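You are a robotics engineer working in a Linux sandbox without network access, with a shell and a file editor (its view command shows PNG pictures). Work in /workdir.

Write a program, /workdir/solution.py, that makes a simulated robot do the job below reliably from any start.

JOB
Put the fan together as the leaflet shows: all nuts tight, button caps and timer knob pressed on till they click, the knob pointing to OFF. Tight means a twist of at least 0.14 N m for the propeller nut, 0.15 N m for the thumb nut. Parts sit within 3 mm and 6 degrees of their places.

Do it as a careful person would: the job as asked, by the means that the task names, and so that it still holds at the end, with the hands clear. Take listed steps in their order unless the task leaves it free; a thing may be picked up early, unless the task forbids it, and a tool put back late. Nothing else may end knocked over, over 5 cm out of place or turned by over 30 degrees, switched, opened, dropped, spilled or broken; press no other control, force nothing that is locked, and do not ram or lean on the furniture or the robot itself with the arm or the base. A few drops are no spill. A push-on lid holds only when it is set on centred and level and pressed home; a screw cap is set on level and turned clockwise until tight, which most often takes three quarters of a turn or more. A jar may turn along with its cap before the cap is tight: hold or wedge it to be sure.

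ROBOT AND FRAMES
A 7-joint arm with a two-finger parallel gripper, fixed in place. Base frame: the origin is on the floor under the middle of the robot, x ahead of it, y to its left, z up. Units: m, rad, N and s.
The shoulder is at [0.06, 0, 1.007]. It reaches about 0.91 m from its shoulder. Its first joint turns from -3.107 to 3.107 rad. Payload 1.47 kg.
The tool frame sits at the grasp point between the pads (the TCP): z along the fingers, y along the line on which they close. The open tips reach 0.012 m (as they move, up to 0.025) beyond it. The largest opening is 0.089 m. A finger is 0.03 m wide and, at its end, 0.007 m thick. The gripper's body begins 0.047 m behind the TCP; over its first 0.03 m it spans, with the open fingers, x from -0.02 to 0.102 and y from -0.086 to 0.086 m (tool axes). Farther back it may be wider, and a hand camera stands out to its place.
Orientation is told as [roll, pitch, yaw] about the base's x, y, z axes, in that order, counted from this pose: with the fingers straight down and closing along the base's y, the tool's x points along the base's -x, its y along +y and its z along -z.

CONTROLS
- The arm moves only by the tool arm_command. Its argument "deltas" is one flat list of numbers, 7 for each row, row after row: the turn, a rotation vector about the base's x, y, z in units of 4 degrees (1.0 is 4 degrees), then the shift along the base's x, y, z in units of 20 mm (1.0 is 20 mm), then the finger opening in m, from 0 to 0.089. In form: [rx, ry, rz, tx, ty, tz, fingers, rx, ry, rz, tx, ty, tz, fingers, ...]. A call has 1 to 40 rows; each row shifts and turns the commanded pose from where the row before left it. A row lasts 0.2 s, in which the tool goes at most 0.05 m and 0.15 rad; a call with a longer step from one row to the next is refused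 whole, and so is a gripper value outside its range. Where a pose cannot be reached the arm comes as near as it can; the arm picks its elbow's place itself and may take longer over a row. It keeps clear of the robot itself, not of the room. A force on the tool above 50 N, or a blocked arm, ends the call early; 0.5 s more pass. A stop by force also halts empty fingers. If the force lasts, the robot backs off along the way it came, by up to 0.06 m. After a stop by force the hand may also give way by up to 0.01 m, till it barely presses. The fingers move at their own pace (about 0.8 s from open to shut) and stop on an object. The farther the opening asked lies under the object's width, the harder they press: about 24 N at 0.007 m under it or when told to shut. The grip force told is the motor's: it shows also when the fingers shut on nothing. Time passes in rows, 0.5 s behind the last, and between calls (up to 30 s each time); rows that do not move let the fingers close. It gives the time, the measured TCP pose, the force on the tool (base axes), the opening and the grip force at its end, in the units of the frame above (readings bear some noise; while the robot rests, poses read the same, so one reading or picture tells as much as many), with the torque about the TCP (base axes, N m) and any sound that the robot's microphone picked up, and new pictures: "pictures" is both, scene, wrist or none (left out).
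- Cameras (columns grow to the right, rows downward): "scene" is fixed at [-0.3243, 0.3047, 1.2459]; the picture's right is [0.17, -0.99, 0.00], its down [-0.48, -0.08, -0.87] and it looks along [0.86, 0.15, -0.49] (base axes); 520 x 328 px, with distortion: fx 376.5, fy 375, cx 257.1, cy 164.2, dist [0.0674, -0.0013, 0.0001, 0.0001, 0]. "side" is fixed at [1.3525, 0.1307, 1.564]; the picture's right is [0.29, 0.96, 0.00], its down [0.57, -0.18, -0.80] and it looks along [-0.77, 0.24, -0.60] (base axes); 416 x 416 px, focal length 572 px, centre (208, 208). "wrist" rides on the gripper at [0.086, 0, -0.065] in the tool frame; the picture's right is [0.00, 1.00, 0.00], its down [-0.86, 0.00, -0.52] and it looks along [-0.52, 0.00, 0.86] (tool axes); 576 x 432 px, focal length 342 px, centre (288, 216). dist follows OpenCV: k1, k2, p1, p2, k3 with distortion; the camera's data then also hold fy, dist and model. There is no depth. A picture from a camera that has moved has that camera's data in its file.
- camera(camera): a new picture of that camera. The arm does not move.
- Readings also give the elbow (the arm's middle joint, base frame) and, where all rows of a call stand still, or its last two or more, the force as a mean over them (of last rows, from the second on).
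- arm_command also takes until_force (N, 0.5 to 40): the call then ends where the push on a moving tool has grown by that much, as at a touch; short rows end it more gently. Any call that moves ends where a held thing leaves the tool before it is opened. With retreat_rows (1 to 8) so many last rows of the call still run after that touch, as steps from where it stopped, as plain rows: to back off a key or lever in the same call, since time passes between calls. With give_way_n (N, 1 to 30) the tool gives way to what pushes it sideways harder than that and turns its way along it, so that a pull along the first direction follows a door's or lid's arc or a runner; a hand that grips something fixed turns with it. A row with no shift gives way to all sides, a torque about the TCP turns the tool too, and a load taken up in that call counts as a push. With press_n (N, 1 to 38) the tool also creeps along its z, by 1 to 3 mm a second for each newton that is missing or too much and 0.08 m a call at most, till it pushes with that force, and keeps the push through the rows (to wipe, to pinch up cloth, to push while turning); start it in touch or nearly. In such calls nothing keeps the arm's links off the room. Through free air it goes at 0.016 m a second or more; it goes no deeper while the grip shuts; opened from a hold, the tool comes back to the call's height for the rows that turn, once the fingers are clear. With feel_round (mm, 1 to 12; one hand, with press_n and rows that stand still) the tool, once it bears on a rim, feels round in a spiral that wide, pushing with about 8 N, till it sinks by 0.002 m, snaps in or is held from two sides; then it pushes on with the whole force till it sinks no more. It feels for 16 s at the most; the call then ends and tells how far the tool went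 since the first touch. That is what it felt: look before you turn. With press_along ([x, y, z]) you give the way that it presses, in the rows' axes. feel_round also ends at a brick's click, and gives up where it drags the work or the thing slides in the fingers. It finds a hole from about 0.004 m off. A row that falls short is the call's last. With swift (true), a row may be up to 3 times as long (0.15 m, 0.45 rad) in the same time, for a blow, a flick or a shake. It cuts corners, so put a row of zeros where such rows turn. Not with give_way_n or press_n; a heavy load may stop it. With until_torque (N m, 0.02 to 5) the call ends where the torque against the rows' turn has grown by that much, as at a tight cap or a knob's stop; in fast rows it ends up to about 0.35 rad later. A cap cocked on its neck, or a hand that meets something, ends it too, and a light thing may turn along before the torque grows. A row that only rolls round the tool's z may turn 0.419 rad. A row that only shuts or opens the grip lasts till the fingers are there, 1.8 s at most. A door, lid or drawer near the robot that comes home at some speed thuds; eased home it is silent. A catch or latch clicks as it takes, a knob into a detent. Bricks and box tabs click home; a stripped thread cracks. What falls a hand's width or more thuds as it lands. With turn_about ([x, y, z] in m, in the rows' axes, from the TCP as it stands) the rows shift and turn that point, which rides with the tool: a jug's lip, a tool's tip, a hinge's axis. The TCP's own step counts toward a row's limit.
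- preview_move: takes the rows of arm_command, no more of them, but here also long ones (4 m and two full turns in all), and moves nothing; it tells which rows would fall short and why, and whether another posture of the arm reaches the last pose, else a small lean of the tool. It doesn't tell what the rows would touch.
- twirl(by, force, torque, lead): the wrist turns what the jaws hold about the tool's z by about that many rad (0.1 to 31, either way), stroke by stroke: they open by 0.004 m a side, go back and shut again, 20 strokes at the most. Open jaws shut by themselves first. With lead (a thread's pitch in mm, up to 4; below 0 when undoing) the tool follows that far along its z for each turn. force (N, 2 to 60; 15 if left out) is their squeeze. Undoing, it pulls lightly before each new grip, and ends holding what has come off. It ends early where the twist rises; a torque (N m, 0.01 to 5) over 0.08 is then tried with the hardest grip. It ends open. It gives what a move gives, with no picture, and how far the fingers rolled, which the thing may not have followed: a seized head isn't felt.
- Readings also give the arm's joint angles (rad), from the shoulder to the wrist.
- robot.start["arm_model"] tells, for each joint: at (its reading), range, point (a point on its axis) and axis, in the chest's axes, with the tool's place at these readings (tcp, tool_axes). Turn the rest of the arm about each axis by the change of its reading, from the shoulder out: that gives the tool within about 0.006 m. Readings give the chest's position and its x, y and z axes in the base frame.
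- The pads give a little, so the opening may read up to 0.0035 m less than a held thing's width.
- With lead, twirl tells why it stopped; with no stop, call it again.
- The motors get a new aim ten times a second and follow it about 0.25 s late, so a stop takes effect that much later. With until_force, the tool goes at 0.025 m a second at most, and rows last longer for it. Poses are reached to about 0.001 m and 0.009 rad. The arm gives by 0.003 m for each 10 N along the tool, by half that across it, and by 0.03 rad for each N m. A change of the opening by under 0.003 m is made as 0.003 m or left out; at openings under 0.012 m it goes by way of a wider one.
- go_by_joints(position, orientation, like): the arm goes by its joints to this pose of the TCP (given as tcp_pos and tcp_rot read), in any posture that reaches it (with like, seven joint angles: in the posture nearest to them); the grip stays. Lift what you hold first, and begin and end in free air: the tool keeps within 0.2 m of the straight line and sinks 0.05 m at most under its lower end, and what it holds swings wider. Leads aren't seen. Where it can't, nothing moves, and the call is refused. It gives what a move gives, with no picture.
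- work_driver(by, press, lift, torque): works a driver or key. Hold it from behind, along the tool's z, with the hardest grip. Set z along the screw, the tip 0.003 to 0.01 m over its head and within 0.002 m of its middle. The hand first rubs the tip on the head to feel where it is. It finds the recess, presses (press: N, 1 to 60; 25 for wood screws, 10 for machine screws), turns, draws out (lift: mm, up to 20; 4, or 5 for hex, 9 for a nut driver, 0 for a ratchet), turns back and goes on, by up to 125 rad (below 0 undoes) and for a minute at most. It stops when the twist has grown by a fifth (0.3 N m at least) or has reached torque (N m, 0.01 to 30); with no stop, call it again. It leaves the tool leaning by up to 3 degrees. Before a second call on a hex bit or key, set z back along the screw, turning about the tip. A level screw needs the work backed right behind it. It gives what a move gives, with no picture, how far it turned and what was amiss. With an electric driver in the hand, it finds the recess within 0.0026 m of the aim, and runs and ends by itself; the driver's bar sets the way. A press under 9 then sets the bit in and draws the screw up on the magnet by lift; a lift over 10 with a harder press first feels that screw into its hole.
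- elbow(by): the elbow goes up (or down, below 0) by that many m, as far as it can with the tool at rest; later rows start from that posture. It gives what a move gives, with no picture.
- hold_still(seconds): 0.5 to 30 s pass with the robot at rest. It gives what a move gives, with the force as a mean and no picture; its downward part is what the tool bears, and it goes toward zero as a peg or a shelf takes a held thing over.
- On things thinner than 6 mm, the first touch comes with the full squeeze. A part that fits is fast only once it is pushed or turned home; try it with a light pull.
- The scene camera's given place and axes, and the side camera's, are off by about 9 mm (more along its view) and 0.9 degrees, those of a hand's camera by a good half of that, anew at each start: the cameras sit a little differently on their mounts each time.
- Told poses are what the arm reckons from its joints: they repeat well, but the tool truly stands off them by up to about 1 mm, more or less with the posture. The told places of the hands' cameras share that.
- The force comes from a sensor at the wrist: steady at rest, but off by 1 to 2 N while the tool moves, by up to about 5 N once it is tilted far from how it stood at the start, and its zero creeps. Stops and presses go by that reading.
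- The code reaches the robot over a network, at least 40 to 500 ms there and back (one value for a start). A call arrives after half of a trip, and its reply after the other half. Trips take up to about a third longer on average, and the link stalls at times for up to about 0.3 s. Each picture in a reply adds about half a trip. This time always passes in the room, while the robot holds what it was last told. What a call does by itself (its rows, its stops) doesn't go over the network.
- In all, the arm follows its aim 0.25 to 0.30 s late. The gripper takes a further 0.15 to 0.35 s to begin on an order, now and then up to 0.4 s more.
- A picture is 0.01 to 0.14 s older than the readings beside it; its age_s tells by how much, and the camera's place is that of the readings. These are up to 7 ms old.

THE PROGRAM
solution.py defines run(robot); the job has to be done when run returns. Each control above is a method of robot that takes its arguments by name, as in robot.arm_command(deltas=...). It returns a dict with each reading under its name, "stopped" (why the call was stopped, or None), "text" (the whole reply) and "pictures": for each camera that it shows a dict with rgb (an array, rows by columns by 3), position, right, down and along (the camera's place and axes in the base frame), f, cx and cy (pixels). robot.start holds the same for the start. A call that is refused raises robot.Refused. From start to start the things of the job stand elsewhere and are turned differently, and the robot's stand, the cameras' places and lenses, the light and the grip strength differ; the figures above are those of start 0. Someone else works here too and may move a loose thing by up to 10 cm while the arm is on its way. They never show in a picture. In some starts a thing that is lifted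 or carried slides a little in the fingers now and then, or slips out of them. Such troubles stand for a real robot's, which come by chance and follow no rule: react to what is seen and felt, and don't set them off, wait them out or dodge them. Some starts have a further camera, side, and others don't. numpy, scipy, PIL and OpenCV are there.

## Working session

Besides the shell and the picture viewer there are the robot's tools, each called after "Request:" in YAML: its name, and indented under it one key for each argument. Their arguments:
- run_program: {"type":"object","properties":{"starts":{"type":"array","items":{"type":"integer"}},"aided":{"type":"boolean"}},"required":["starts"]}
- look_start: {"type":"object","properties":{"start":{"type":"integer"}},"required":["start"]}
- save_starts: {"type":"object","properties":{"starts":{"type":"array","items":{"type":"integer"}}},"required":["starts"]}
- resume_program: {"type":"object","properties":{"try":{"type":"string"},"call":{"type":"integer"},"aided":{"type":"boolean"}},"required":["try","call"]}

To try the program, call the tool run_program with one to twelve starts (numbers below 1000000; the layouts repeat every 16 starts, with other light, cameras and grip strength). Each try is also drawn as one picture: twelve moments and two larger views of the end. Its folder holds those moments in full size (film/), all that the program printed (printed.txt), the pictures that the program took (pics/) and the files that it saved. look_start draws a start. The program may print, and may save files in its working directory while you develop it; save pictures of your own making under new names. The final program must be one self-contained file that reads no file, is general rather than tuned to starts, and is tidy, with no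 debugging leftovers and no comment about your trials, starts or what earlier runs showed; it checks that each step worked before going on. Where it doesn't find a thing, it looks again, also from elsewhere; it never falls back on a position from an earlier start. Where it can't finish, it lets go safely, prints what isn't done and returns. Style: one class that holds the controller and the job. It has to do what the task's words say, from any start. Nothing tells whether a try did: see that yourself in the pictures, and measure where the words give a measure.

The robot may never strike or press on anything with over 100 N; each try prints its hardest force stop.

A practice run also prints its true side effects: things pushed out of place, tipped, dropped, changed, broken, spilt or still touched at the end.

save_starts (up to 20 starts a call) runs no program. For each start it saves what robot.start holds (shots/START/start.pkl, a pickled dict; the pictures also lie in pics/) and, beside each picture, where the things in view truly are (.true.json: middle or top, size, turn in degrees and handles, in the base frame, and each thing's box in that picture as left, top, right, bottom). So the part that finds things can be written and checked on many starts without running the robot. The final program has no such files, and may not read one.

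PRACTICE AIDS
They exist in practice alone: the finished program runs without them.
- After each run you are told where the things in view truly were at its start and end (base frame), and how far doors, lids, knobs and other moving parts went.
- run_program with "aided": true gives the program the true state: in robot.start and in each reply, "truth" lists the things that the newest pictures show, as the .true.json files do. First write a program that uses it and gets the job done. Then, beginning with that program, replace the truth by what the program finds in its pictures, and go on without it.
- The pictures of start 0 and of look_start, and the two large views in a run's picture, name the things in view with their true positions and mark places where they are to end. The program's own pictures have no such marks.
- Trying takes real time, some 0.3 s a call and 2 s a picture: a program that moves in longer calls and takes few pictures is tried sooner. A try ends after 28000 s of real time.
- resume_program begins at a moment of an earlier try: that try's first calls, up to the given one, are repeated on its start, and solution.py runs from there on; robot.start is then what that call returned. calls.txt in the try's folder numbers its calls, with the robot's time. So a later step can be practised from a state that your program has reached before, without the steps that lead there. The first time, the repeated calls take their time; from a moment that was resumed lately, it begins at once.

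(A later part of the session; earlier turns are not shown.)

```bash
cd /workdir && sed -n 880,1305p dev/sol.py
```

```text
    def plan_grasp(self, step, thing):
        """The heading and the smallest lean that leave room at the part and also serve at its place."""
        foot, blocks = thing["pose"][:3], self.obstacles(thing)
        headings = self.outward(foot) + SWINGS
        wanted = 17 if FITTINGS[step.kind].pitch else 8
        choices = []
        for lean in LEANS:
            sweep = self.sweep(step, lean)
            if len(sweep) < 3:
                continue
            merit = np.minimum(self.room(step.kind, foot, lean, headings, blocks), 0.008)
            merit -= 0.015 * lean + 0.0005 * np.abs(SWINGS) + 0.001 * max(wanted - len(sweep), 0)
            for place, heading in self.blocked:
                if np.linalg.norm(place - foot) < 0.02:
                    merit -= 0.02 * (np.abs(headings - heading) < 0.5)
            choices.append((merit.max(), headings[merit.argmax()], lean))
        if not choices or max(choices)[0] < -0.5:
            raise RuntimeError(f"the {step.kind} is out of reach")
        return max(choices)[1:]

    # ------------------------------------------------------ picking and placing

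    def holds(self, kind):
        return -0.0045 < self.now["opening"] - FITTINGS[kind].width < 0.003

    def shut_on(self, kind):
        return self.pause(1, FITTINGS[kind].width - 0.009)

    def open_from(self, kind):
        return self.pause(1, FITTINGS[kind].width + FINGER_ROOM)

    def hover_open(self, kind, foot, heading, lean):
        """Goes over a part with the fingers open for it. Gives the place in the hand that its foot is to have."""
        offset = self.foot_in_hand(kind, lean)
        self.rise()
        self.grip = FITTINGS[kind].width + FINGER_ROOM
        self.hover(offset, foot, heading, lean)
        return offset

    def candidate(self, kind):
        """The likeliest known part of a kind. If there is none, it is searched for, also as a fallen one."""
        def known():
            return [thing for thing in self.things if thing["kind"] == kind]

        if not known():
            views = self.survey()
            for spot in self.suspects(kind, views) if SHAPES[kind].rims and not known() else []:
                if self.stand_up(kind, spot):
                    break
        if not known():
            self.search_fan(kind)
        if not known():
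            raise RuntimeError(f"the {kind} was not found")
        return max(known(), key=lambda thing: thing["score"])

    def still_there(self, thing):
        """Takes a new look at a thing from above, and a second one out of the hand's shadow if it does not show.
        One that has fallen is stood up. One that has gone is forgotten, and whatever else shows is noted.
        One on the fan has just been seen; it is given one try."""
        if "on_fan" in thing:
            self.forget(thing)
            return True
        view, kind, before = self.look(), thing["kind"], thing["pose"]
        if SHAPES[kind].rims and "studied" not in thing:
            rest = self.best_rest(kind, [view], before, 0.012, 24)
            if rest.tilt and rest.share > 0.45:
                self.forget(thing)
                self.stand_up(kind, before[:2])
                return False
        if any(other is thing for other in self.note(view, before, 0.07)):
            return True
        view = self.look_at(before[:3], self.outward(before), CAMERA_TILT, 0.3)
        if any(other is thing for other in self.note(view, before, 0.07)):
            return True
        self.forget(thing)
        for other in self.note(view, before, 0.13):
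            if other["kind"] == kind:
                other["score"] += thing["score"]
        return False

    def seen_close(self, thing):
        """A last look from just over a thing. It may be hidden from there, so it is only doubted once."""
        view, kind = self.look(), thing["kind"]
        pose, share = self.fit_part(kind, view, thing["pose"], close=True)
        if share > 0.5 and np.linalg.norm((pose - thing["pose"])[:2]) < 0.003 and self.looks_like(kind, view, pose):
            thing["pose"] = pose
            return True
        thing["doubts"] = thing.get("doubts", 0) + 1
        return thing["doubts"] > 1

    def pick(self, step):
        kind = step.kind
        for _ in range(6):
            thing = self.candidate(kind)
            heading, lean = self.plan_grasp(step, thing)
            self.hover_open(kind, thing["pose"], heading, lean)
            if not self.still_there(thing):
                continue
            heading, lean = self.plan_grasp(step, thing)
            offset = self.foot_in_hand(kind, lean)
            if abs(heading - self.heading) + abs(lean - self.lean) > 0.05:
                self.hover(offset, thing["pose"], heading, lean)
            short = self.descend(offset, thing["pose"][:3] + 0.035 * UP, heading, lean)
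            if short < 0.003 and not self.seen_close(thing):
                continue
            if short > 0.003 or self.descend(offset, thing["pose"][:3], heading, lean) > 0.0025:
                self.blocked.append((thing["pose"][:3], heading))
                continue
            self.send(self.shut_on(kind) + self.pause())
            if self.holds(kind):
                tcp, axes = self.measured()
                self.load = dict(kind=kind, offset=(thing["pose"][:3] - tcp) @ axes * [1, 0, 1], lean=lean,
                                 turn=thing["pose"][3] - heading, source=thing, heading=heading)
                self.rise()
                if self.holds(kind):
                    self.forget(thing)
                    return
                self.load = None
            self.send(self.open_from(kind))
        raise RuntimeError(f"the {kind} could not be picked up")

    def measure_load(self, view):
        """Finds how the part really lies between the fingers. It may have slid or tipped there."""
        load = self.load
        kind, foot, frame = load["kind"], self.where(load["offset"]), self.hand_axes(self.heading, 0)
        pose = np.r_[foot, self.heading + load["turn"]]
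        outline = self.part_outline(kind, view, pose, close=True)
        tilt = self.lean - load["lean"]

        def model(values):
            own = Rotation.from_euler("XYZ", (values[5], -tilt - values[3], load["turn"] + values[4]))
            turn = frame @ own.as_matrix()
            return np.c_[outline[:, :3] @ turn.T + foot + frame @ values[:3], outline[:, 3:] @ turn.T]

        angles, play = [0], 1e-5
        if kind == "grille":
            angles, play = 0.05 * (np.arange(-2, 3) if "on_fan" in load["source"] else np.arange(-1, 2)), 0.03
        leeway = (0.002, 0.001, 0.002, 0.035, play, play)
        starts = product(np.arange(-2, 3) * 0.003, [0], np.arange(-2, 2) * 0.003, angles, angles, angles)
        fits = [self.fit(view, model, start, leeway, (6, 4, 2.5, 2), 0.4) for start in starts]
        values, share = max(fits, key=lambda result: result[1] - 25 * np.linalg.norm(result[0][:3]))
        if share < 0.42:
            raise RuntimeError(f"the {kind} does not lie straight in the fingers")
        load["offset"] = load["offset"] + frame @ values[:3] @ self.axes
        load["lean"] -= values[3]
        load["turn"] += values[4]
        girth = 0.12 if kind == "grille" else SHAPES[kind].girth + 0.002
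        self.hide(view, self.project(view, np.vstack([self.circle(*foot[:2], foot[2] + z, girth, 24)[:, :3]
                                                      for z in (0, SHAPES[kind].top)])))

    def placing_heading(self, step):
        sweep = self.sweep(step, self.load["lean"])
        if not len(sweep):
            raise RuntimeError(f"the place of the {step.kind} is out of reach")
        if FITTINGS[step.kind].pitch:
            return sweep[-1]
        if step.kind == "grille":
            return sweep.mean() + self.wrap(self.housing[3] - self.load["turn"] - sweep.mean(), np.pi / 2)
        foot = self.seat(step, FITTINGS[step.kind].home)
        room = self.room(step.kind, foot, self.load["lean"], sweep, self.obstacles(step))
        return sweep[np.argmax(np.minimum(room, 0.01) - 0.001 * np.abs(sweep - self.outward(foot)))]

    def check_load(self):
        if not self.holds(self.load["kind"]):
            kind, self.load = self.load["kind"], None
            raise RuntimeError(f"the {kind} slipped out of the fingers")

    def set_on(self, step):
        """Carries the part to its place and slides it on. The fingers keep hold of it."""
        kind, load = step.kind, self.load
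        for _ in range(2):
            self.hover(load["offset"], self.seat(step, 0), self.placing_heading(step), load["lean"])
            self.check_load()
            view = self.look()
            self.measure_load(view)
            if kind == "grille" or self.track_housing(view):
                break
            self.check_housing()
        heading, seat = self.placing_heading(step), self.seat(step, FITTINGS[kind].on)
        self.descend(load["offset"], self.seat(step, 0.026), heading, load["lean"])
        load["free"] = self.now["force"][2]
        self.check_load()
        self.sync()
        self.descend(load["offset"], seat - 0.002 * UP, heading, load["lean"])

        def gap():
            return self.where(load["offset"])[2] - seat[2]

        for force, options in ((8, {}), (10, {"feel_round": 4})):
            if gap() > 0.002:
                self.press(force, **options)
                self.check_load()
        if gap() > 0.003:
            self.measure_load(self.look())
        if not -0.015 < gap() < 0.003:
            raise RuntimeError(f"the {kind} did not go on")

    def let_go(self, kind):
        self.load = None
        self.send(self.open_from(kind) + self.pause())

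    def release(self, step):
        """Empties the fingers. A part that is still being carried is set down where it came from,
        but one that has caught at its place is left there."""
        load = self.load
        if load and self.holds(step.kind) and not ("free" in load and self.holds_fast()):
            with suppress(RuntimeError):
                self.hover(load["offset"], load["source"]["pose"], load["heading"], load["lean"])
            self.descend(load["offset"], load["source"]["pose"][:3] - 0.002 * UP)
            self.things.append(load["source"])
        if 0 < self.grip < FITTINGS[step.kind].width:
            self.let_go(step.kind)

    def height_on_place(self, step, view):
        """The height of the part's foot over the housing, or None if the view does not show it at its place."""
        fitting, fits = FITTINGS[step.kind], []
        for height in np.arange(fitting.home, fitting.on + 0.011, 0.003):
            pose = np.r_[self.seat(step, height), self.housing[3]]
            outline = self.part_outline(step.kind, view, pose, close=True)
            pose, share = self.fit_pose(view, outline, pose, (3e-4, 3e-4, 0.003, 1e-3))
            centred = np.linalg.norm((pose[:3] - self.seat(step, 0))[:2]) < 0.003
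            if share > 0.6 and centred and self.has_colour(step.kind, view, pose):
                fits.append((share, pose[2] - self.housing[2]))
        return max(fits)[1] if fits else None

    def inspect(self, step):
        """Looks aslant at a step's place, from several sides if in doubt. Gives the part's height there, if any,
        and whether the step is done: the part was felt or heard to go home, and is not seen to sit wrong."""
        fitting, found = FITTINGS[step.kind], None
        for swing in (0.0, 0.7, -0.7):
            top = self.seat(step, max(fitting.home + SHAPES[step.kind].top, 0))
            heading = self.outward(top) + swing
            side = self.hand_axes(heading, 0)[:, 1]
            side *= np.copysign(0.09, side @ (self.on_housing(0.03, 0) - top))
            view = self.look_at(top + side, heading, CAMERA_TILT, 0.19)
            if not self.track_housing(view):
                self.check_housing()
                continue
            height = self.height_on_place(step, view)
            if height is None:
                continue
            found = height
            if not self.fast and fitting.on > fitting.home:
                break
            if abs(height - fitting.home) < 0.003 and (step.kind != "knob" or abs(self.off_error(step, view)) < 0.07):
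                return height, True
        return found, self.fast and found is None

    # ---------------------------------------------------- turning and pressing

    def holds_fast(self):
        """A light pull on the part in the fingers: does it resist, or does it come along?"""
        start, origin = self.measured()[0], np.zeros(3)
        self.sync()
        for lift in np.arange(2, 11) * 0.001:
            self.send(self.path(origin, start + lift * UP))
            if self.now["force"][2] < self.load["free"] - 2.5:
                break
            if self.now["tcp_pos"][2] > start[2] + 0.003:
                return False
        self.send(self.path(origin, start))
        return True

    def start_thread(self, step):
        """Gives the nut its first turn before the fingers let go of it."""
        load = self.load
        foot = self.tcp + self.axes @ load["offset"]
        self.send(self.path(load["offset"], foot, self.sweep(step, load["lean"])[0], load["lean"]),
                  press_n=4, press_along=[0, 0, -1])
        self.check_load()
        if step.kind == "propeller nut" and not self.holds_fast():
            raise RuntimeError(f"the thread of the {step.kind} did not catch")

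    def regrip(self, step, foot, heading, lean):
        """Opens, swings round the part to heading and shuts on it again. Gives the foot's place in the hand."""
        offset = self.foot_in_hand(step.kind, lean)
        rows = self.open_from(step.kind) + self.path(offset, foot, self.heading, lean)
        stopped = self.send(rows + self.path(offset, foot, heading, lean) + self.shut_on(step.kind))
        if stopped or not self.holds(step.kind):
            raise RuntimeError(f"the fingers lost the {step.kind}")
        return offset

    def twist(self, foot):
        """The torque with which the part resists being turned clockwise."""
        return self.now["ft_torque"][2] + np.cross(self.now["tcp_pos"] - foot, self.now["force"])[2]

    def come_down(self, step, height, heading, lean):
        """Brings the open fingers down round the part at its place."""
        foot = self.seat(step, height)
        offset = self.hover_open(step.kind, foot, heading, lean)
        if self.descend(offset, foot, heading, lean) > 0.003:
            raise RuntimeError(f"the fingers do not get round the {step.kind}")

    def screw_down(self, step, height):
        """Runs a nut down in strokes about its own axis until it is tight."""
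        fitting, lean = FITTINGS[step.kind], self.working_lean(step)
        sweep, height = self.sweep(step, lean), np.clip(height, fitting.home, fitting.on)
        self.come_down(step, height, sweep[-1], lean)
        lead = (sweep[-1] - sweep[0]) * fitting.pitch / (2 * np.pi)
        for _ in range(int(1.7 * (fitting.on - fitting.home) / lead) + 3):
            offset = self.regrip(step, self.seat(step, height), sweep[-1], lean)
            foot = self.seat(step, height - lead)
            rows = self.path(offset, foot, self.heading, lean) + self.path(offset, foot, sweep[0], lean)
            stopped = self.send(rows, until_torque=0.15)
            height = max(height - lead * (sweep[-1] - self.heading) / (sweep[-1] - sweep[0]), fitting.home)
            if stopped and self.tighten(step, self.seat(step, height), sweep, lean):
                self.fast = True
                return
        raise RuntimeError(f"the {step.kind} did not get tight")

    def tighten(self, step, foot, sweep, lean):
        """Turns on in small steps, and tells whether the twist came to be enough."""
        offset = self.regrip(step, foot, sweep[-1], lean)
        twists = [0.0]
        for heading in sweep[-2::-1][:16]:
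            self.send(self.path(offset, foot, heading, lean))
            twists.append(self.twist(foot))
            if np.mean(twists[-2:]) > TIGHT or twists[-1] > 1.25 * TIGHT:
                return True
        return np.mean(sorted(twists)[-3:]) > 0.9 * TIGHT

    def off_error(self, step, view):
        """The turn that takes the knob's line to OFF, or NaN if the line is not seen."""
        direction = self.pointer(view, self.seat(step, FITTINGS["knob"].on))
        return np.nan if direction is None else self.wrap(self.housing[3] + OFF - direction)

    def point_to_off(self, step):
        """Turns the knob on its post until its line points to OFF."""
        lean, height = self.working_lean(step), FITTINGS["knob"].on
        sweep, foot = self.sweep(step, lean), self.seat(step, height)
        offset = self.foot_in_hand("knob", lean)
        self.come_down(step, height, sweep.mean(), lean)
        for turn in range(12):
            error = self.off_error(step, self.look())
            if abs(error) < 0.03:
                return
            if np.isnan(error):
                self.send(self.path(offset, foot, sweep[[0, -1][turn % 2]], lean))
                continue
            half = np.clip(error, sweep[0] - sweep[-1], sweep[-1] - sweep[0]) / 2
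            self.regrip(step, foot, sweep.mean() - half, lean)
            self.send(self.path(offset, foot, sweep.mean() + half, lean))
            self.let_go("knob")
        raise RuntimeError("the knob does not point to OFF")

    def click_home(self, step):
        """Presses on the part's top with the shut finger tips until it clicks."""
        top = self.seat(step, FITTINGS[step.kind].on + SHAPES[step.kind].height)
        heading, over = self.outward(top), np.r_[top[:2], self.table + TRAVEL_HEIGHT]
        for lean in LEANS:
            axes, offset = self.hand_axes(heading, lean), np.array([-0.014 if lean else 0, 0, -self.tip_length(0)])
            if self.spare_reach(over - axes @ offset, axes) > 0.008:
                break
        self.hover(offset, top, heading, lean)
        self.set_grip(0.0)
        self.descend(offset, top - 0.003 * UP, heading, lean)
        for force in (22, 28, 36):
            if not self.fast:
                self.press(force, SLANT)
        self.rise()
        self.sync()
        if not self.fast:
            raise RuntimeError(f"the {step.kind} did not click")

    # ------------------------------------------------------------------- the job

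    def bring(self, step):
        """Fetches a part and sets it on. A nut gets its first turn and a cap a press while the fingers hold it."""
        fitting = FITTINGS[step.kind]
        self.pick(step)
        self.set_on(step)
        if fitting.pitch:
            self.start_thread(step)
        elif fitting is CAP:
            self.press(16, SLANT)
        self.fast |= fitting.on == fitting.home
        self.let_go(step.kind)

    def fasten(self, step, height):
        if step.kind == "knob":
            self.point_to_off(step)
        if FITTINGS[step.kind].pitch:
            self.screw_down(step, height)
        elif not self.fast:
            self.click_home(step)

    def do_step(self, step):
        """Acts and looks in turns. What the look at the place shows decides what is done next.
        A part that was just let go there but is not recognised may sit cocked; fastening sets it straight."""
        height, self.fast, self.searched = None, False, []
        for _ in range(ROUNDS):
            brought = done = False
            try:
                if height is None:
                    self.bring(step)
                    brought = True
                else:
                    self.fasten(step, height)
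            except RuntimeError as trouble:
                print(trouble)
            self.release(step)
            try:
                height, done = self.inspect(step)
            except RuntimeError as trouble:
                print(trouble)
            if done:
                return
            if brought and height is None:
                height = FITTINGS[step.kind].on
        raise RuntimeError(f"the {step.kind} is not home")

    def assemble(self):
        try:
            self.calibrate(self.find_housing())
            self.survey()
            for step in STEPS:
                self.do_step(step)
                self.done.append(step)
        except (RuntimeError, self.robot.Refused) as trouble:
            print("Not done:", ", ".join(step.kind for step in STEPS if step not in self.done), "-", trouble)
        self.rise()


def run(robot):
    FanAssembler(robot).assemble()
```

```bash
cd /workdir && cp dev/sol.py solution.py && cp dev/sol.py dev/sol_069.py
```

```text
(no output)
```

Request:
run_program:
  starts: [258,259,260,261,262,263,264,265,266,267,268,269]

```text
start 258: the program ran to its end; ended at 922 s after 383 calls; force stops 0; side effects: none; picture: runs/069_start258/film.png
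truly, at the start (base frame, m): shaft spacer middle [0.06, 0.371, 0.745], turned 87.0 degrees; orange propeller middle [0.542, 0.419, 0.75], turned 80.0 degrees; front grille middle [0.5, 0.613, 0.757], turned 0.0 degrees; propeller nut middle [0.054, 0.422, 0.748], turned 26.0 degrees; thumb nut middle [0.152, 0.342, 0.751], turned -89.0 degrees; thumb nut middle [0.107, 0.505, 0.751], turned 101.0 degrees; thumb nut middle [0.126, 0.424, 0.751], turned 158.0 degrees; thumb nut middle [0.227, 0.364, 0.751], turned -6.0 degrees; red button cap middle [0.418, 0.424, 0.747], turned 156.0 degrees; white button cap middle [0.433, 0.49, 0.747], turned 14.0 degrees; blue button cap middle [0.259, 0.425, 0.747], turned 22.0 degrees; timer knob middle [0.398, 0.374, 0.749], turned 71.0 degrees; burner collar middle [-0.165, 0.41, 0.753], turned 0.0 degrees; cork seal middle [-0.075, 0.41, 0.744], turned 0.0 degrees; chimney holder middle [-0.255, 0.415, 0.747], turned 0.0 degrees; filler cap middle [-0.005, 0.41, 0.748], turned 0.0 degrees
truly, at the end (base frame, m): shaft spacer middle [0.236, 0.564, 0.773], turned 69.0 degrees; orange propeller middle [0.234, 0.563, 0.788], turned 112.0 degrees; front grille middle [0.235, 0.563, 0.823], turned 0.0 degrees; propeller nut middle [0.236, 0.563, 0.806], turned 177.0 degrees; thumb nut middle [0.307, 0.492, 0.821], turned 10.0 degrees; thumb nut middle [0.307, 0.634, 0.821], turned 106.0 degrees; thumb nut middle [0.165, 0.492, 0.821], turned -104.0 degrees; thumb nut middle [0.165, 0.634, 0.821], turned 117.0 degrees; red button cap middle [0.352, 0.565, 0.816], turned -179.0 degrees; white button cap middle [0.352, 0.53, 0.816], turned 57.0 degrees; blue button cap middle [0.352, 0.495, 0.816], turned -16.0 degrees;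 timer knob middle [0.352, 0.615, 0.818], turned 1.0 degrees; fan housing middle [0.263, 0.563, 0.781], turned 0.0 degrees; leaflet middle [0.335, 0.794, 0.873], turned 0.0 degrees; glass chimney middle [0.045, 0.63, 0.802], turned 0.0 degrees; smoke cap middle [0.04, 0.49, 0.754], turned 0.0 degrees

start 259: the program ran to its end; ended at 1024 s after 380 calls; force stops 0; side effects: none; picture: runs/069_start259/film.png
truly, at the start (base frame, m): shaft spacer middle [0.355, 0.431, 0.745], turned -101.0 degrees; orange propeller middle [0.633, 0.423, 0.75], turned -28.0 degrees; front grille middle [0.55, 0.613, 0.757], turned 0.0 degrees; propeller nut middle [0.247, 0.431, 0.748], turned 151.0 degrees; thumb nut middle [0.405, 0.388, 0.751], turned 177.0 degrees; thumb nut middle [0.308, 0.436, 0.751], turned 79.0 degrees; thumb nut middle [0.177, 0.411, 0.751], turned -118.0 degrees; thumb nut middle [0.11, 0.428, 0.751], turned -155.0 degrees; red button cap middle [0.292, 0.378, 0.747], turned 9.0 degrees; white button cap middle [0.465, 0.345, 0.747], turned 119.0 degrees; blue button cap middle [0.252, 0.382, 0.747], turned 78.0 degrees; timer knob middle [0.496, 0.415, 0.749], turned 18.0 degrees
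truly, at the end (base frame, m): shaft spacer middle [0.284, 0.565, 0.773], turned -112.0 degrees; orange propeller middle [0.285, 0.567, 0.788], turned 2.0 degrees; front grille middle [0.284, 0.565, 0.823], turned 0.0 degrees; propeller nut middle [0.284, 0.565, 0.806], turned -36.0 degrees; thumb nut middle [0.213, 0.636, 0.821], turned -55.0 degrees; thumb nut middle [0.355, 0.493, 0.821], turned 159.0 degrees; thumb nut middle [0.213, 0.494, 0.821], turned -15.0 degrees; thumb nut middle [0.355, 0.635, 0.821], turned -67.0 degrees; red button cap middle [0.4, 0.566, 0.816], turned 27.0 degrees; white button cap middle [0.4, 0.531, 0.816], turned 151.0 degrees; blue button cap middle [0.4, 0.496, 0.816], turned 135.0 degrees; timer knob middle [0.4, 0.616, 0.818], turned 1.0 degrees; fan housing middle [0.312, 0.564, 0.781], turned 0.0 degrees; leaflet middle [0.383, 0.795, 0.873], turned 0.0 degrees; glass chimney middle [0.095, 0.63, 0.802], turned 0.0 degrees; smoke cap middle [0.09, 0.49, 0.754], turned 0.0 degrees

start 260: the program ran to its end; ended at 1173 s after 431 calls; force stops 0; side effects: none; picture: runs/069_start260/film.png
truly, at the start (base frame, m): shaft spacer middle [0.275, 0.415, 0.745], turned -131.0 degrees; orange propeller middle [0.573, 0.472, 0.75], turned 93.0 degrees; front grille middle [0.5, 0.663, 0.757], turned 0.0 degrees; propeller nut middle [0.353, 0.472, 0.748], turned 16.0 degrees; thumb nut middle [0.103, 0.602, 0.751], turned -130.0 degrees; thumb nut middle [0.048, 0.431, 0.751], turned -150.0 degrees; thumb nut middle [0.264, 0.47, 0.751], turned -19.0 degrees; thumb nut middle [0.123, 0.417, 0.751], turned 62.0 degrees; red button cap middle [0.2, 0.421, 0.747], turned 169.0 degrees; white button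 cap middle [0.406, 0.391, 0.747], turned -161.0 degrees; blue button cap middle [0.158, 0.475, 0.747], turned 10.0 degrees; timer knob middle [0.448, 0.465, 0.749], turned 139.0 degrees
truly, at the end (base frame, m): shaft spacer middle [0.235, 0.616, 0.773], turned -121.0 degrees; orange propeller middle [0.232, 0.616, 0.788], turned 127.0 degrees; front grille middle [0.234, 0.617, 0.823], turned 0.0 degrees; propeller nut middle [0.235, 0.616, 0.806], turned -159.0 degrees; thumb nut middle [0.164, 0.546, 0.821], turned -114.0 degrees; thumb nut middle [0.306, 0.545, 0.821], turned -83.0 degrees; thumb nut middle [0.306, 0.687, 0.821], turned 5.0 degrees; thumb nut middle [0.164, 0.688, 0.821], turned 163.0 degrees; red button cap middle [0.351, 0.618, 0.816], turned 174.0 degrees; white button cap middle [0.351, 0.583, 0.816], turned -134.0 degrees; blue button cap middle [0.351, 0.548, 0.816], turned 0.0 degrees; timer knob middle [0.351, 0.668, 0.818], turned -1.0 degrees; fan housing middle [0.263, 0.616, 0.781], turned 0.0 degrees; leaflet middle [0.335, 0.844, 0.873], turned 0.0 degrees; glass chimney middle [0.045, 0.68, 0.802], turned 0.0 degrees; smoke cap middle [0.04, 0.54, 0.754], turned 0.0 degrees

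start 261: the program ran to its end; ended at 1023 s after 403 calls; force stops 0; side effects: none; picture: runs/069_start261/film.png
truly, at the start (base frame, m): shaft spacer middle [0.456, 0.408, 0.745], turned -2.0 degrees; orange propeller middle [0.66, 0.403, 0.75], turned -80.0 degrees; front grille middle [0.615, 0.591, 0.757], turned 3.0 degrees; propeller nut middle [0.259, 0.371, 0.748], turned 14.0 degrees; thumb nut middle [0.151, 0.436, 0.751], turned 107.0 degrees; thumb nut middle [0.32, 0.36, 0.751], turned -86.0 degrees; thumb nut middle [0.52, 0.367, 0.751], turned -50.0 degrees; thumb nut middle [0.213, 0.372, 0.751], turned 172.0 degrees; red button cap middle [0.537, 0.423, 0.747], turned 114.0 degrees; white button cap middle [0.207, 0.51, 0.747], turned 84.0 degrees; blue button cap middle [0.279, 0.422, 0.747], turned 118.0 degrees; timer knob middle [0.363, 0.426, 0.749], turned 52.0 degrees
truly, at the end (base frame, m): shaft spacer middle [0.334, 0.566, 0.773], turned 23.0 degrees; orange propeller middle [0.337, 0.567, 0.788], turned -49.0 degrees; front grille middle [0.334, 0.567, 0.823], turned 0.0 degrees; propeller nut middle [0.334, 0.566, 0.806], turned -149.0 degrees; thumb nut middle [0.405, 0.494, 0.821], turned -179.0 degrees; thumb nut middle [0.406, 0.636, 0.821], turned -54.0 degrees; thumb nut middle [0.263, 0.495, 0.821], turned 78.0 degrees; thumb nut middle [0.264, 0.637, 0.821], turned -73.0 degrees; red button cap middle [0.45, 0.567, 0.816], turned 143.0 degrees; white button cap middle [0.45, 0.532, 0.816], turned -5.0 degrees; blue button cap middle [0.45, 0.497, 0.816], turned 67.0 degrees; timer knob middle [0.451, 0.617, 0.818], turned 0.0 degrees; fan housing middle [0.362, 0.566, 0.781], turned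 0.0 degrees; leaflet middle [0.435, 0.794, 0.873], turned 0.0 degrees; glass chimney middle [0.145, 0.63, 0.802], turned 0.0 degrees; smoke cap middle [0.14, 0.49, 0.754], turned 0.0 degrees

start 262: the program ran to its end; ended at 929 s after 397 calls; force stops 0; side effects: none; picture: runs/069_start262/film.png
truly, at the start (base frame, m): shaft spacer middle [0.137, 0.401, 0.745], turned 101.0 degrees; orange propeller middle [0.572, 0.403, 0.75], turned 165.0 degrees; front grille middle [0.5, 0.613, 0.757], turned 0.0 degrees; propeller nut middle [0.274, 0.368, 0.748], turned 6.0 degrees; thumb nut middle [0.298, 0.424, 0.751], turned 11.0 degrees; thumb nut middle [0.172, 0.444, 0.751], turned -7.0 degrees; thumb nut middle [0.448, 0.492, 0.751], turned -12.0 degrees; thumb nut middle [0.242, 0.416, 0.751], turned 114.0 degrees; red button cap middle [0.321, 0.349, 0.747], turned 169.0 degrees; white button cap middle [0.11, 0.545, 0.747], turned 156.0 degrees; blue button cap middle [0.086, 0.49, 0.747], turned -91.0 degrees; timer knob middle [0.383, 0.346, 0.749], turned 111.0 degrees; fan housing middle [0.263, 0.565, 0.781], turned 0.0 degrees; smoke cap middle [0.04, 0.49, 0.754], turned 0.0 degrees
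truly, at the end (base frame, m): shaft spacer middle [0.235, 0.567, 0.773], turned 86.0 degrees; orange propeller middle [0.235, 0.564, 0.788], turned -161.0 degrees; front grille middle [0.235, 0.567, 0.823], turned 0.0 degrees; propeller nut middle [0.235, 0.566, 0.806], turned -175.0 degrees; thumb nut middle [0.306, 0.495, 0.821], turned 116.0 degrees; thumb nut middle [0.164, 0.495, 0.821], turned 94.0 degrees; thumb nut middle [0.164, 0.637, 0.821], turned 112.0 degrees; thumb nut middle [0.306, 0.637, 0.821], turned -141.0 degrees; red button cap middle [0.351, 0.568, 0.816], turned -170.0 degrees; white button cap middle [0.351, 0.533, 0.816], turned 58.0 degrees; blue button cap middle [0.351, 0.498, 0.816], turned 141.0 degrees; timer knob middle [0.351, 0.618, 0.818], turned 0.0 degrees; fan housing middle [0.263, 0.566, 0.781], turned 0.0 degrees; leaflet middle [0.335, 0.794, 0.873], turned 0.0 degrees; glass chimney middle [0.045, 0.63, 0.802], turned 0.0 degrees; smoke cap middle [0.04, 0.49, 0.754], turned 0.0 degrees

start 263: the program ran to its end; ended at 1040 s after 423 calls; force stops 0; side effects: none; picture: runs/069_start263/film.png
truly, at the start (base frame, m): shaft spacer middle [0.192, 0.488, 0.745], turned 169.0 degrees; orange propeller middle [0.63, 0.429, 0.75], turned 1.0 degrees; front grille middle [0.595, 0.606, 0.757], turned -3.0 degrees; propeller nut middle [0.474, 0.362, 0.748], turned 142.0 degrees; thumb nut middle [0.227, 0.353, 0.751], turned 170.0 degrees; thumb nut middle [0.267, 0.415, 0.751], turned 71.0 degrees; thumb nut middle [0.378, 0.375, 0.751], turned 13.0 degrees; thumb nut middle [0.327, 0.344, 0.751], turned -41.0 degrees; red button cap middle [0.394, 0.425, 0.747], turned 150.0 degrees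; white button cap middle [0.624, 0.335, 0.747], turned 107.0 degrees; blue button cap middle [0.182, 0.388, 0.747], turned -56.0 degrees; timer knob middle [0.513, 0.431, 0.749], turned 115.0 degrees; filler cap middle [0.095, 0.41, 0.748], turned 0.0 degrees; smoke cap middle [0.14, 0.49, 0.754], turned 0.0 degrees; cork seal middle [0.025, 0.41, 0.744], turned 0.0 degrees; glass chimney middle [0.145, 0.63, 0.802], turned 0.0 degrees
truly, at the end (base frame, m): shaft spacer middle [0.335, 0.565, 0.773], turned -156.0 degrees; orange propeller middle [0.335, 0.568, 0.788], turned 34.0 degrees; front grille middle [0.335, 0.566, 0.823], turned -1.0 degrees; propeller nut middle [0.334, 0.565, 0.806], turned -28.0 degrees; thumb nut middle [0.264, 0.637, 0.821], turned -76.0 degrees; thumb nut middle [0.406, 0.635, 0.821], turned 102.0 degrees; thumb nut middle [0.405, 0.493, 0.821], turned 121.0 degrees; thumb nut middle [0.263, 0.495, 0.821], turned 47.0 degrees; red button cap middle [0.45, 0.566, 0.816], turned 108.0 degrees; white button cap middle [0.45, 0.531, 0.816], turned 154.0 degrees; blue button cap middle [0.45, 0.496, 0.816], turned -87.0 degrees; timer knob middle [0.451, 0.616, 0.818], turned 0.0 degrees; fan housing middle [0.362, 0.565, 0.781], turned -1.0 degrees; leaflet middle [0.435, 0.794, 0.873], turned 0.0 degrees; glass chimney middle [0.145, 0.63, 0.802], turned 0.0 degrees; smoke cap middle [0.14, 0.49, 0.754], turned 0.0 degrees

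start 264: the program ran to its end; ended at 1153 s after 426 calls; force stops 0; side effects: none; picture: runs/069_start264/film.png
truly, at the start (base frame, m): shaft spacer middle [0.429, 0.429, 0.745], turned -5.0 degrees; orange propeller middle [0.65, 0.478, 0.75], turned -74.0 degrees; front grille middle [0.6, 0.663, 0.757], turned 0.0 degrees; propeller nut middle [0.525, 0.457, 0.748], turned -4.0 degrees; thumb nut middle [0.314, 0.409, 0.751], turned -10.0 degrees; thumb nut middle [0.198, 0.561, 0.751], turned 35.0 degrees; thumb nut middle [0.357, 0.436, 0.751], turned 178.0 degrees; thumb nut middle [0.286, 0.458, 0.751], turned -85.0 degrees; red button cap middle [0.235, 0.453, 0.747], turned 84.0 degrees; white button cap middle [0.48, 0.468, 0.747], turned -71.0 degrees; blue button cap middle [0.354, 0.486, 0.747], turned 35.0 degrees; timer knob middle [0.408, 0.485, 0.749], turned 84.0 degrees
truly, at the end (base frame, m): shaft spacer middle [0.334, 0.614, 0.773], turned 12.0 degrees; orange propeller middle [0.336, 0.614, 0.788], turned -47.0 degrees; front grille middle [0.334, 0.614, 0.823], turned 0.0 degrees; propeller nut middle [0.334, 0.614, 0.806], turned -159.0 degrees; thumb nut middle [0.405, 0.543, 0.821], turned 94.0 degrees; thumb nut middle [0.263, 0.542, 0.821], turned 177.0 degrees; thumb nut middle [0.405, 0.685, 0.821], turned -154.0 degrees; thumb nut middle [0.263, 0.684, 0.821], turned -49.0 degrees; red button cap middle [0.45, 0.616, 0.816], turned 84.0 degrees; white button cap middle [0.45, 0.581, 0.816], turned -48.0 degrees; blue button cap middle [0.45, 0.546, 0.816], turned 4.0 degrees; timer knob middle [0.45, 0.666, 0.818], turned 0.0 degrees; fan housing middle [0.361, 0.614, 0.781], turned 0.0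 degrees; leaflet middle [0.435, 0.844, 0.873], turned 0.0 degrees; glass chimney middle [0.145, 0.68, 0.802], turned 0.0 degrees; smoke cap middle [0.14, 0.54, 0.754], turned 0.0 degrees

start 265: the program ran to its end; ended at 945 s after 407 calls; force stops 0; side effects: none; picture: runs/069_start265/film.png
truly, at the start (base frame, m): shaft spacer middle [0.218, 0.362, 0.745], turned -21.0 degrees; orange propeller middle [0.501, 0.382, 0.75], turned 0.0 degrees; front grille middle [0.523, 0.557, 0.757], turned 3.0 degrees; propeller nut middle [0.357, 0.316, 0.748], turned -84.0 degrees; thumb nut middle [0.032, 0.494, 0.751], turned -72.0 degrees; thumb nut middle [0.255, 0.317, 0.751], turned -15.0 degrees; thumb nut middle [0.098, 0.391, 0.751], turned -65.0 degrees; thumb nut middle [0.316, 0.363, 0.751], turned 173.0 degrees; red button cap middle [0.063, 0.324, 0.747], turned 130.0 degrees; white button cap middle [0.613, 0.421, 0.747], turned 59.0 degrees; blue button cap middle [0.403, 0.373, 0.747], turned 70.0 degrees; timer knob middle [0.123, 0.303, 0.749], turned -69.0 degrees; fan housing middle [0.263, 0.515, 0.781], turned 0.0 degrees; smoke cap middle [0.04, 0.44, 0.754], turned 0.0 degrees; filler cap middle [-0.005, 0.36, 0.748], turned 0.0 degrees; glass chimney middle [0.045, 0.58, 0.802], turned 0.0 degrees
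truly, at the end (base frame, m): shaft spacer middle [0.236, 0.512, 0.773], turned -16.0 degrees; orange propeller middle [0.235, 0.514, 0.788], turned 31.0 degrees; front grille middle [0.235, 0.512, 0.823], turned 0.0 degrees; propeller nut middle [0.235, 0.512, 0.806], turned 110.0 degrees; thumb nut middle [0.164, 0.582, 0.821], turned -13.0 degrees; thumb nut middle [0.306, 0.583, 0.821], turned 81.0 degrees; thumb nut middle [0.307, 0.441, 0.821], turned 8.0 degrees; thumb nut middle [0.165, 0.44, 0.821], turned -67.0 degrees; red button cap middle [0.351, 0.514, 0.816], turned 113.0 degrees; white button cap middle [0.352, 0.479, 0.816], turned 98.0 degrees; blue button cap middle [0.352, 0.444, 0.816], turned 50.0 degrees; timer knob middle [0.351, 0.564, 0.818], turned 1.0 degrees; fan housing middle [0.263, 0.512, 0.781], turned 0.0 degrees; leaflet middle [0.335, 0.744, 0.873], turned 0.0 degrees; glass chimney middle [0.045, 0.58, 0.802], turned 0.0 degrees; smoke cap middle [0.04, 0.44, 0.754], turned 0.0 degrees

start 266: the program ran to its end; ended at 1107 s after 406 calls; force stops 0; side effects: none; picture: runs/069_start266/film.png
truly, at the start (base frame, m): shaft spacer middle [0.161, 0.452, 0.745], turned 89.0 degrees; orange propeller middle [0.637, 0.418, 0.75], turned 80.0 degrees; front grille middle [0.559, 0.605, 0.757], turned -1.0 degrees; propeller nut middle [0.427, 0.39, 0.748], turned -7.0 degrees; thumb nut middle [0.228, 0.421, 0.751], turned -170.0 degrees; thumb nut middle [0.207, 0.37, 0.751], turned 73.0 degrees; thumb nut middle [0.108, 0.551, 0.751], turned -146.0 degrees; thumb nut middle [0.091, 0.419, 0.751], turned -54.0 degrees; red button cap middle [0.275, 0.439, 0.747], turned -145.0 degrees; white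 button cap middle [0.358, 0.431, 0.747], turned -77.0 degrees; blue button cap middle [0.303, 0.335, 0.747], turned -99.0 degrees; timer knob middle [0.504, 0.475, 0.749], turned -70.0 degrees; fan housing middle [0.313, 0.565, 0.781], turned 0.0 degrees; smoke cap middle [0.09, 0.49, 0.754], turned 0.0 degrees; filler cap middle [0.045, 0.41, 0.748], turned 0.0 degrees; glass chimney middle [0.095, 0.63, 0.802], turned 0.0 degrees
truly, at the end (base frame, m): shaft spacer middle [0.284, 0.562, 0.773], turned 89.0 degrees; orange propeller middle [0.282, 0.562, 0.788], turned 113.0 degrees; front grille middle [0.284, 0.562, 0.823], turned 0.0 degrees; propeller nut middle [0.284, 0.562, 0.806], turned -173.0 degrees; thumb nut middle [0.213, 0.633, 0.821], turned -94.0 degrees; thumb nut middle [0.355, 0.634, 0.821], turned 174.0 degrees; thumb nut middle [0.356, 0.492, 0.821], turned -45.0 degrees; thumb nut middle [0.214, 0.491, 0.821], turned 70.0 degrees; red button cap middle [0.4, 0.565, 0.816], turned -154.0 degrees; white button cap middle [0.4, 0.53, 0.816], turned 68.0 degrees; blue button cap middle [0.401, 0.495, 0.816], turned -69.0 degrees; timer knob middle [0.4, 0.615, 0.818], turned 1.0 degrees; fan housing middle [0.312, 0.562, 0.781], turned 0.0 degrees; leaflet middle [0.366, 0.795, 0.873], turned 0.0 degrees; glass chimney middle [0.095, 0.63, 0.802], turned 0.0 degrees; smoke cap middle [0.09, 0.49, 0.754], turned 0.0 degrees
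stopped in row 3: the held thing left the tool; the commanded pose is now the measured one

start 267: the program ran to its end; ended at 1187 s after 450 calls; force stops 0; side effects: none; picture: runs/069_start267/film.png
truly, at the start (base frame, m): shaft spacer middle [0.193, 0.37, 0.745], turned -50.0 degrees; orange propeller middle [0.672, 0.401, 0.75], turned -86.0 degrees; front grille middle [0.63, 0.611, 0.757], turned 0.0 degrees; propeller nut middle [0.491, 0.386, 0.748], turned 84.0 degrees; thumb nut middle [0.428, 0.423, 0.751], turned 105.0 degrees; thumb nut middle [0.369, 0.401, 0.751], turned -115.0 degrees; thumb nut middle [0.139, 0.332, 0.751], turned 176.0 degrees; thumb nut middle [0.137, 0.558, 0.751], turned 63.0 degrees; red button cap middle [0.531, 0.491, 0.747], turned 150.0 degrees; white button cap middle [0.496, 0.446, 0.747], turned -107.0 degrees; blue button cap middle [0.207, 0.433, 0.747], turned -43.0 degrees; timer knob middle [0.273, 0.438, 0.749], turned -95.0 degrees; lamp tank middle [-0.006, 0.56, 0.773], turned 0.0 degrees; glass chimney middle [0.145, 0.63, 0.802], turned 0.0 degrees; burner collar middle [-0.065, 0.41, 0.753], turned 0.0 degrees; round reflector middle [-0.225, 0.64, 0.81], turned 0.0 degrees
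truly, at the end (base frame, m): shaft spacer middle [0.334, 0.564, 0.773], turned -50.0 degrees; orange propeller middle [0.336, 0.565, 0.788], turned -55.0 degrees; front grille middle [0.333, 0.564, 0.823], turned 0.0 degrees; propeller nut middle [0.333, 0.564, 0.806], turned -96.0 degrees; thumb nut middle [0.262, 0.493, 0.821], turned -160.0 degrees; thumb nut middle [0.405, 0.634, 0.821], turned -77.0 degrees; thumb nut middle [0.263, 0.635, 0.821], turned -86.0 degrees; thumb nut middle [0.404, 0.492, 0.821], turned 121.0 degrees; red button cap middle [0.449, 0.565, 0.816], turned -171.0 degrees; white button cap middle [0.449, 0.53, 0.816], turned -123.0 degrees; blue button cap middle [0.449, 0.495, 0.816], turned -108.0 degrees; timer knob middle [0.45, 0.615, 0.818], turned -1.0 degrees; fan housing middle [0.361, 0.564, 0.781], turned 0.0 degrees; leaflet middle [0.434, 0.797, 0.873], turned 1.0 degrees; glass chimney middle [0.145, 0.63, 0.802], turned 0.0 degrees; smoke cap middle [0.14, 0.49, 0.754], turned 0.0 degrees
the grille did not go on

start 268: the program ran to its end; ended at 1145 s after 432 calls; force stops 0; side effects: none; picture: runs/069_start268/film.png
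truly, at the start (base frame, m): shaft spacer middle [0.106, 0.475, 0.745], turned 165.0 degrees; orange propeller middle [0.57, 0.441, 0.75], turned -88.0 degrees; front grille middle [0.57, 0.619, 0.757], turned -1.0 degrees; propeller nut middle [0.415, 0.47, 0.748], turned -157.0 degrees; thumb nut middle [0.275, 0.427, 0.751], turned 163.0 degrees; thumb nut middle [0.179, 0.469, 0.751], turned 22.0 degrees; thumb nut middle [0.158, 0.39, 0.751], turned -96.0 degrees; thumb nut middle [0.232, 0.477, 0.751], turned 121.0 degrees; red button cap middle [0.292, 0.488, 0.747], turned -107.0 degrees; white button cap middle [0.2, 0.427, 0.747], turned 179.0 degrees; blue button cap middle [0.082, 0.591, 0.747], turned -59.0 degrees; timer knob middle [0.384, 0.418, 0.749], turned 95.0 degrees; filler cap middle [0.045, 0.46, 0.748], turned 0.0 degrees; cork seal middle [-0.025, 0.46, 0.744], turned 0.0 degrees; smoke cap middle [0.09, 0.54, 0.754], turned 0.0 degrees; burner collar middle [-0.115, 0.46, 0.753], turned 0.0 degrees
truly, at the end (base frame, m): shaft spacer middle [0.285, 0.616, 0.773], turned 148.0 degrees; orange propeller middle [0.288, 0.615, 0.788], turned -59.0 degrees; front grille middle [0.285, 0.615, 0.823], turned -1.0 degrees; propeller nut middle [0.285, 0.615, 0.806], turned 22.0 degrees; thumb nut middle [0.215, 0.687, 0.821], turned -136.0 degrees; thumb nut middle [0.214, 0.545, 0.821], turned 111.0 degrees; thumb nut middle [0.357, 0.686, 0.821], turned -95.0 degrees; thumb nut middle [0.356, 0.544, 0.821], turned -150.0 degrees; red button cap middle [0.401, 0.617, 0.816], turned -104.0 degrees; white button cap middle [0.401, 0.582, 0.816], turned -168.0 degrees; blue button cap middle [0.401, 0.547, 0.816], turned -135.0 degrees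; timer knob middle [0.402, 0.667, 0.818], turned 0.0 degrees; fan housing middle [0.313, 0.615, 0.781], turned 0.0 degrees; leaflet middle [0.385, 0.844, 0.873], turned 0.0 degrees; glass chimney middle [0.095, 0.68, 0.802], turned 0.0 degrees; smoke cap middle [0.09, 0.54, 0.754], turned 0.0 degrees

start 269: the program ran to its end; ended at 1033 s after 401 calls; force stops 0; side effects: none; picture: runs/069_start269/film.png
truly, at the start (base frame, m): shaft spacer middle [0.299, 0.493, 0.745], turned -118.0 degrees; orange propeller middle [0.535, 0.48, 0.75], turned -91.0 degrees; front grille middle [0.45, 0.663, 0.757], turned 0.0 degrees; propeller nut middle [0.04, 0.603, 0.748], turned 158.0 degrees; thumb nut middle [0.334, 0.443, 0.751], turned -177.0 degrees; thumb nut middle [0.224, 0.444, 0.751], turned 145.0 degrees; thumb nut middle [0.005, 0.433, 0.751], turned -38.0 degrees; thumb nut middle [0.153, 0.423, 0.751], turned -88.0 degrees; red button cap middle [0.075, 0.452, 0.747], turned -99.0 degrees; white button cap middle [0.067, 0.405, 0.747], turned -73.0 degrees; blue button cap middle [0.173, 0.482, 0.747], turned 81.0 degrees; timer knob middle [0.37, 0.392, 0.749], turned 89.0 degrees
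truly, at the end (base frame, m): shaft spacer middle [0.184, 0.616, 0.773], turned -126.0 degrees; orange propeller middle [0.187, 0.616, 0.788], turned -59.0 degrees; front grille middle [0.184, 0.617, 0.823], turned 0.0 degrees; propeller nut middle [0.184, 0.616, 0.806], turned 59.0 degrees; thumb nut middle [0.113, 0.545, 0.821], turned -48.0 degrees; thumb nut middle [0.256, 0.687, 0.821], turned 177.0 degrees; thumb nut middle [0.114, 0.687, 0.821], turned 55.0 degrees; thumb nut middle [0.255, 0.545, 0.821], turned 12.0 degrees; red button cap middle [0.3, 0.617, 0.816], turned -116.0 degrees; white button cap middle [0.3, 0.582, 0.816], turned -87.0 degrees; blue button cap middle [0.3, 0.547, 0.816], turned 98.0 degrees; timer knob middle [0.301, 0.667, 0.818], turned 0.0 degrees; fan housing middle [0.212, 0.616, 0.781], turned 0.0 degrees; leaflet middle [0.285, 0.844, 0.873], turned 0.0 degrees; glass chimney middle [-0.005, 0.68, 0.802], turned 0.0 degrees; smoke cap middle [-0.01, 0.54, 0.754], turned 0.0 degrees
```

```bash
cd /workdir && for d in runs/069_*; do echo "== $d: $(cat $d/printed.txt | tr '\n' '|')"; done; ls runs/069_start267 runs/069_start267/film
```

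```text
== runs/069_start258: 
== runs/069_start259: 
== runs/069_start260: 
== runs/069_start261: 
== runs/069_start262: 
== runs/069_start263: 
== runs/069_start264: 
== runs/069_start265: 
== runs/069_start266: stopped in row 3: the held thing left the tool; the commanded pose is now the measured one|
== runs/069_start267: the grille did not go on|
== runs/069_start268: 
== runs/069_start269: 
runs/069_start267:
calls.txt
film
film.png
pics
printed.txt
solution.py

runs/069_start267/film:
00_0s.png
01_32s.png
02_72s.png
03_120s.png
04_192s.png
05_275s.png
06_384s.png
07_538s.png
08_714s.png
09_885s.png
10_1036s.png
11_1187s.png
```

View /workdir/runs/069_start267/film.png

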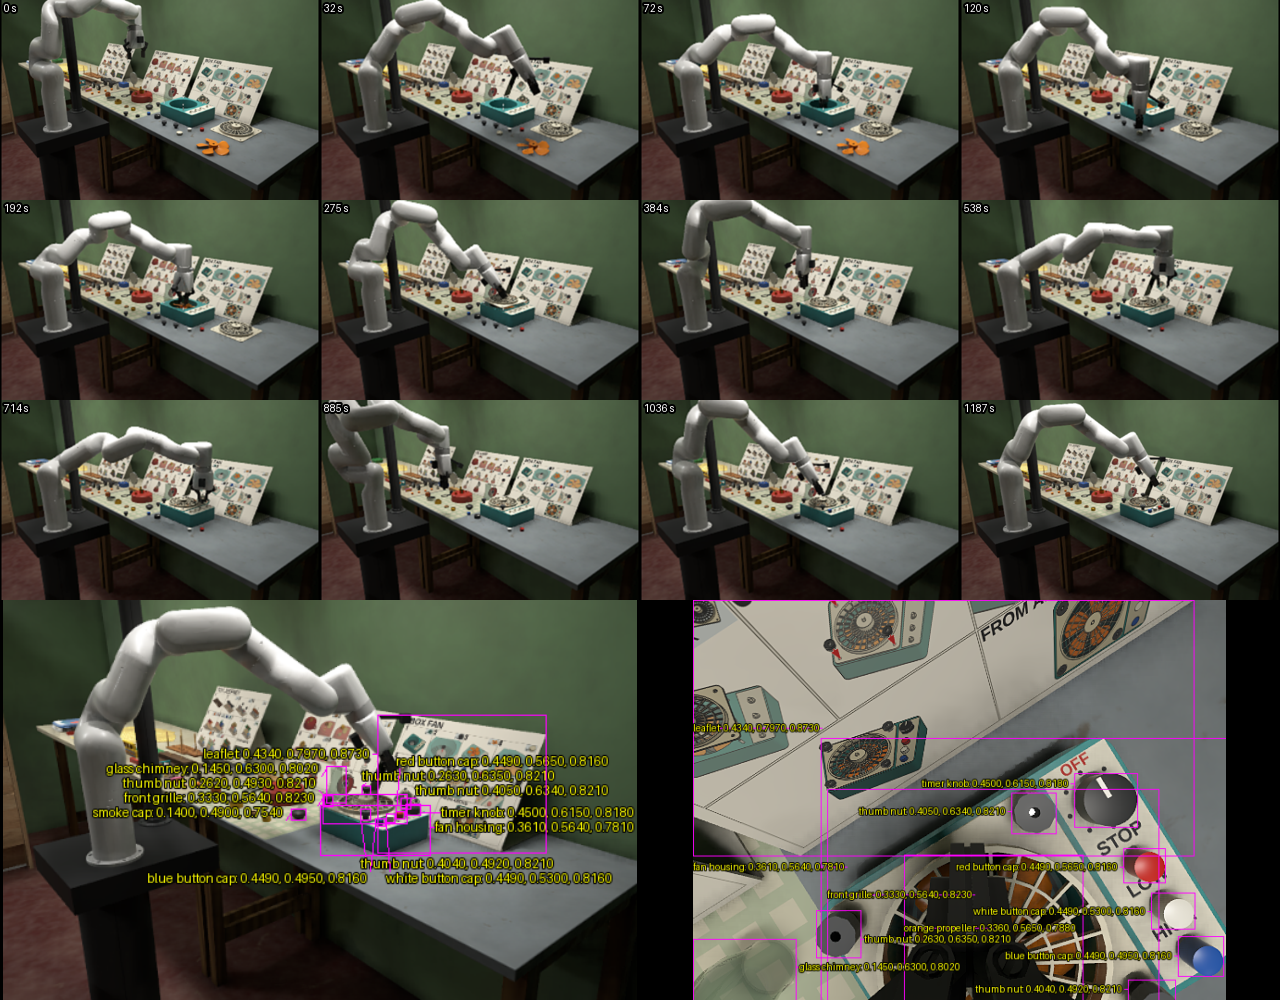

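```bash
cd /workdir && sed -n 95,175p runs/069_start267/calls.txt | cut -c1-220; ls runs/069_start267/pics | head -80 | tr '\n' ' '
```

```text
95 219.6 s arm_command
96 224.8 s arm_command
97 227.8 s arm_command
98 232.6 s arm_command
99 233.5 s arm_command
100 234.5 s arm_command
101 235.4 s arm_command
102 236.4 s arm_command
103 237.9 s arm_command
104 239.1 s arm_command
105 243.3 s arm_command
106 243.6 s camera
107 244.8 s arm_command
108 247.0 s arm_command
109 247.2 s camera
110 253.2 s arm_command
111 253.4 s camera
112 256.0 s arm_command
113 257.6 s arm_command
114 259.3 s arm_command
115 261.8 s arm_command
116 262.1 s camera
117 269.9 s arm_command
118 271.6 s arm_command
119 274.8 s arm_command
120 291.7 s arm_command
121 292.0 s camera
122 297.6 s arm_command
123 298.6 s arm_command
124 299.6 s arm_command
125 300.5 s arm_command
126 301.5 s arm_command
127 302.5 s arm_command
128 303.4 s arm_command
129 304.4 s arm_command
130 305.7 s arm_command
131 308.1 s arm_command
132 309.2 s arm_command
133 315.9 s arm_command
134 317.5 s arm_command
135 319.6 s arm_command
136 322.7 s arm_command
137 323.0 s camera
138 325.3 s arm_command
139 325.6 s camera
140 329.1 s arm_command
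141 329.3 s camera
142 333.0 s arm_command
143 333.2 s camera
144 335.0 s arm_command
145 341.1 s arm_command
146 341.4 s camera
147 343.9 s arm_command
148 345.5 s arm_command
149 347.2 s arm_command
150 349.6 s arm_command
151 349.9 s camera
152 357.5 s arm_command
153 359.6 s arm_command
154 361.2 s arm_command
155 362.4 s arm_command
156 363.9 s arm_command
157 364.2 s camera
158 366.5 s arm_command
159 366.8 s camera
160 372.7 s arm_command
161 372.9 s camera
162 375.5 s arm_command
163 377.0 s arm_command
164 378.6 s arm_command
165 383.6 s arm_command
166 383.8 s camera
167 387.2 s arm_command
168 388.9 s arm_command
169 392.1 s arm_command
170 400.3 s arm_command
171 402.3 s arm_command
172 403.4 s arm_command
173 408.2 s arm_command
174 408.4 s camera
175 413.5 s arm_command
000_scene.json 000_scene.png 000_side.json 000_side.png 000_wrist.json 000_wrist.png 001_scene.json 001_scene.png 003_wrist.json 003_wrist.png 006_wrist.json 006_wrist.png 008_wrist.json 008_wrist.png 012_wrist.json 012_wrist.png 015_wrist.json 015_wrist.png 019_wrist.json 019_wrist.png 023_wrist.json 023_wrist.png 025_wrist.json 025_wrist.png 027_wrist.json 027_wrist.png 030_wrist.json 030_wrist.png 032_wrist.json 032_wrist.png 035_wrist.json 035_wrist.png 038_wrist.json 038_wrist.png 044_wrist.json 044_wrist.png 055_wrist.json 055_wrist.png 059_wrist.json 059_wrist.png 062_wrist.json 062_wrist.png 068_wrist.json 068_wrist.png 076_wrist.json 076_wrist.png 079_wrist.json 079_wrist.png 082_wrist.json 082_wrist.png 089_wrist.json 089_wrist.png 102_wrist.json 102_wrist.png 134_wrist.json 134_wrist.png 138_wrist.json 138_wrist.png 140_wrist.json 140_wrist.png 146_wrist.json 146_wrist.png 153_wrist.json 153_wrist.png 170_wrist.json 170_wrist.png 173_wrist.json 173_wrist.png 175_wrist.json 175_wrist.png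 177_wrist.json 177_wrist.png 180_wrist.json 180_wrist.png 186_wrist.json 186_wrist.png 193_wrist.json 193_wrist.png 195_wrist.json 195_wrist.png 
```

```bash
cd /workdir && python - <<'E'
import cv2, numpy as np
names=['138','140','146','153','170','173','175','177','180']
ims=[cv2.imread(f'runs/069_start267/pics/{n}_wrist.png') for n in names]
for im,n in zip(ims,names): cv2.putText(im,n,(5,25),0,0.8,(0,255,255),2)
cv2.imwrite('tmp/m267.png',np.vstack([np.hstack(ims[i:i+3]) for i in (0,3,6)]))
E
```

```text
(no output)
```

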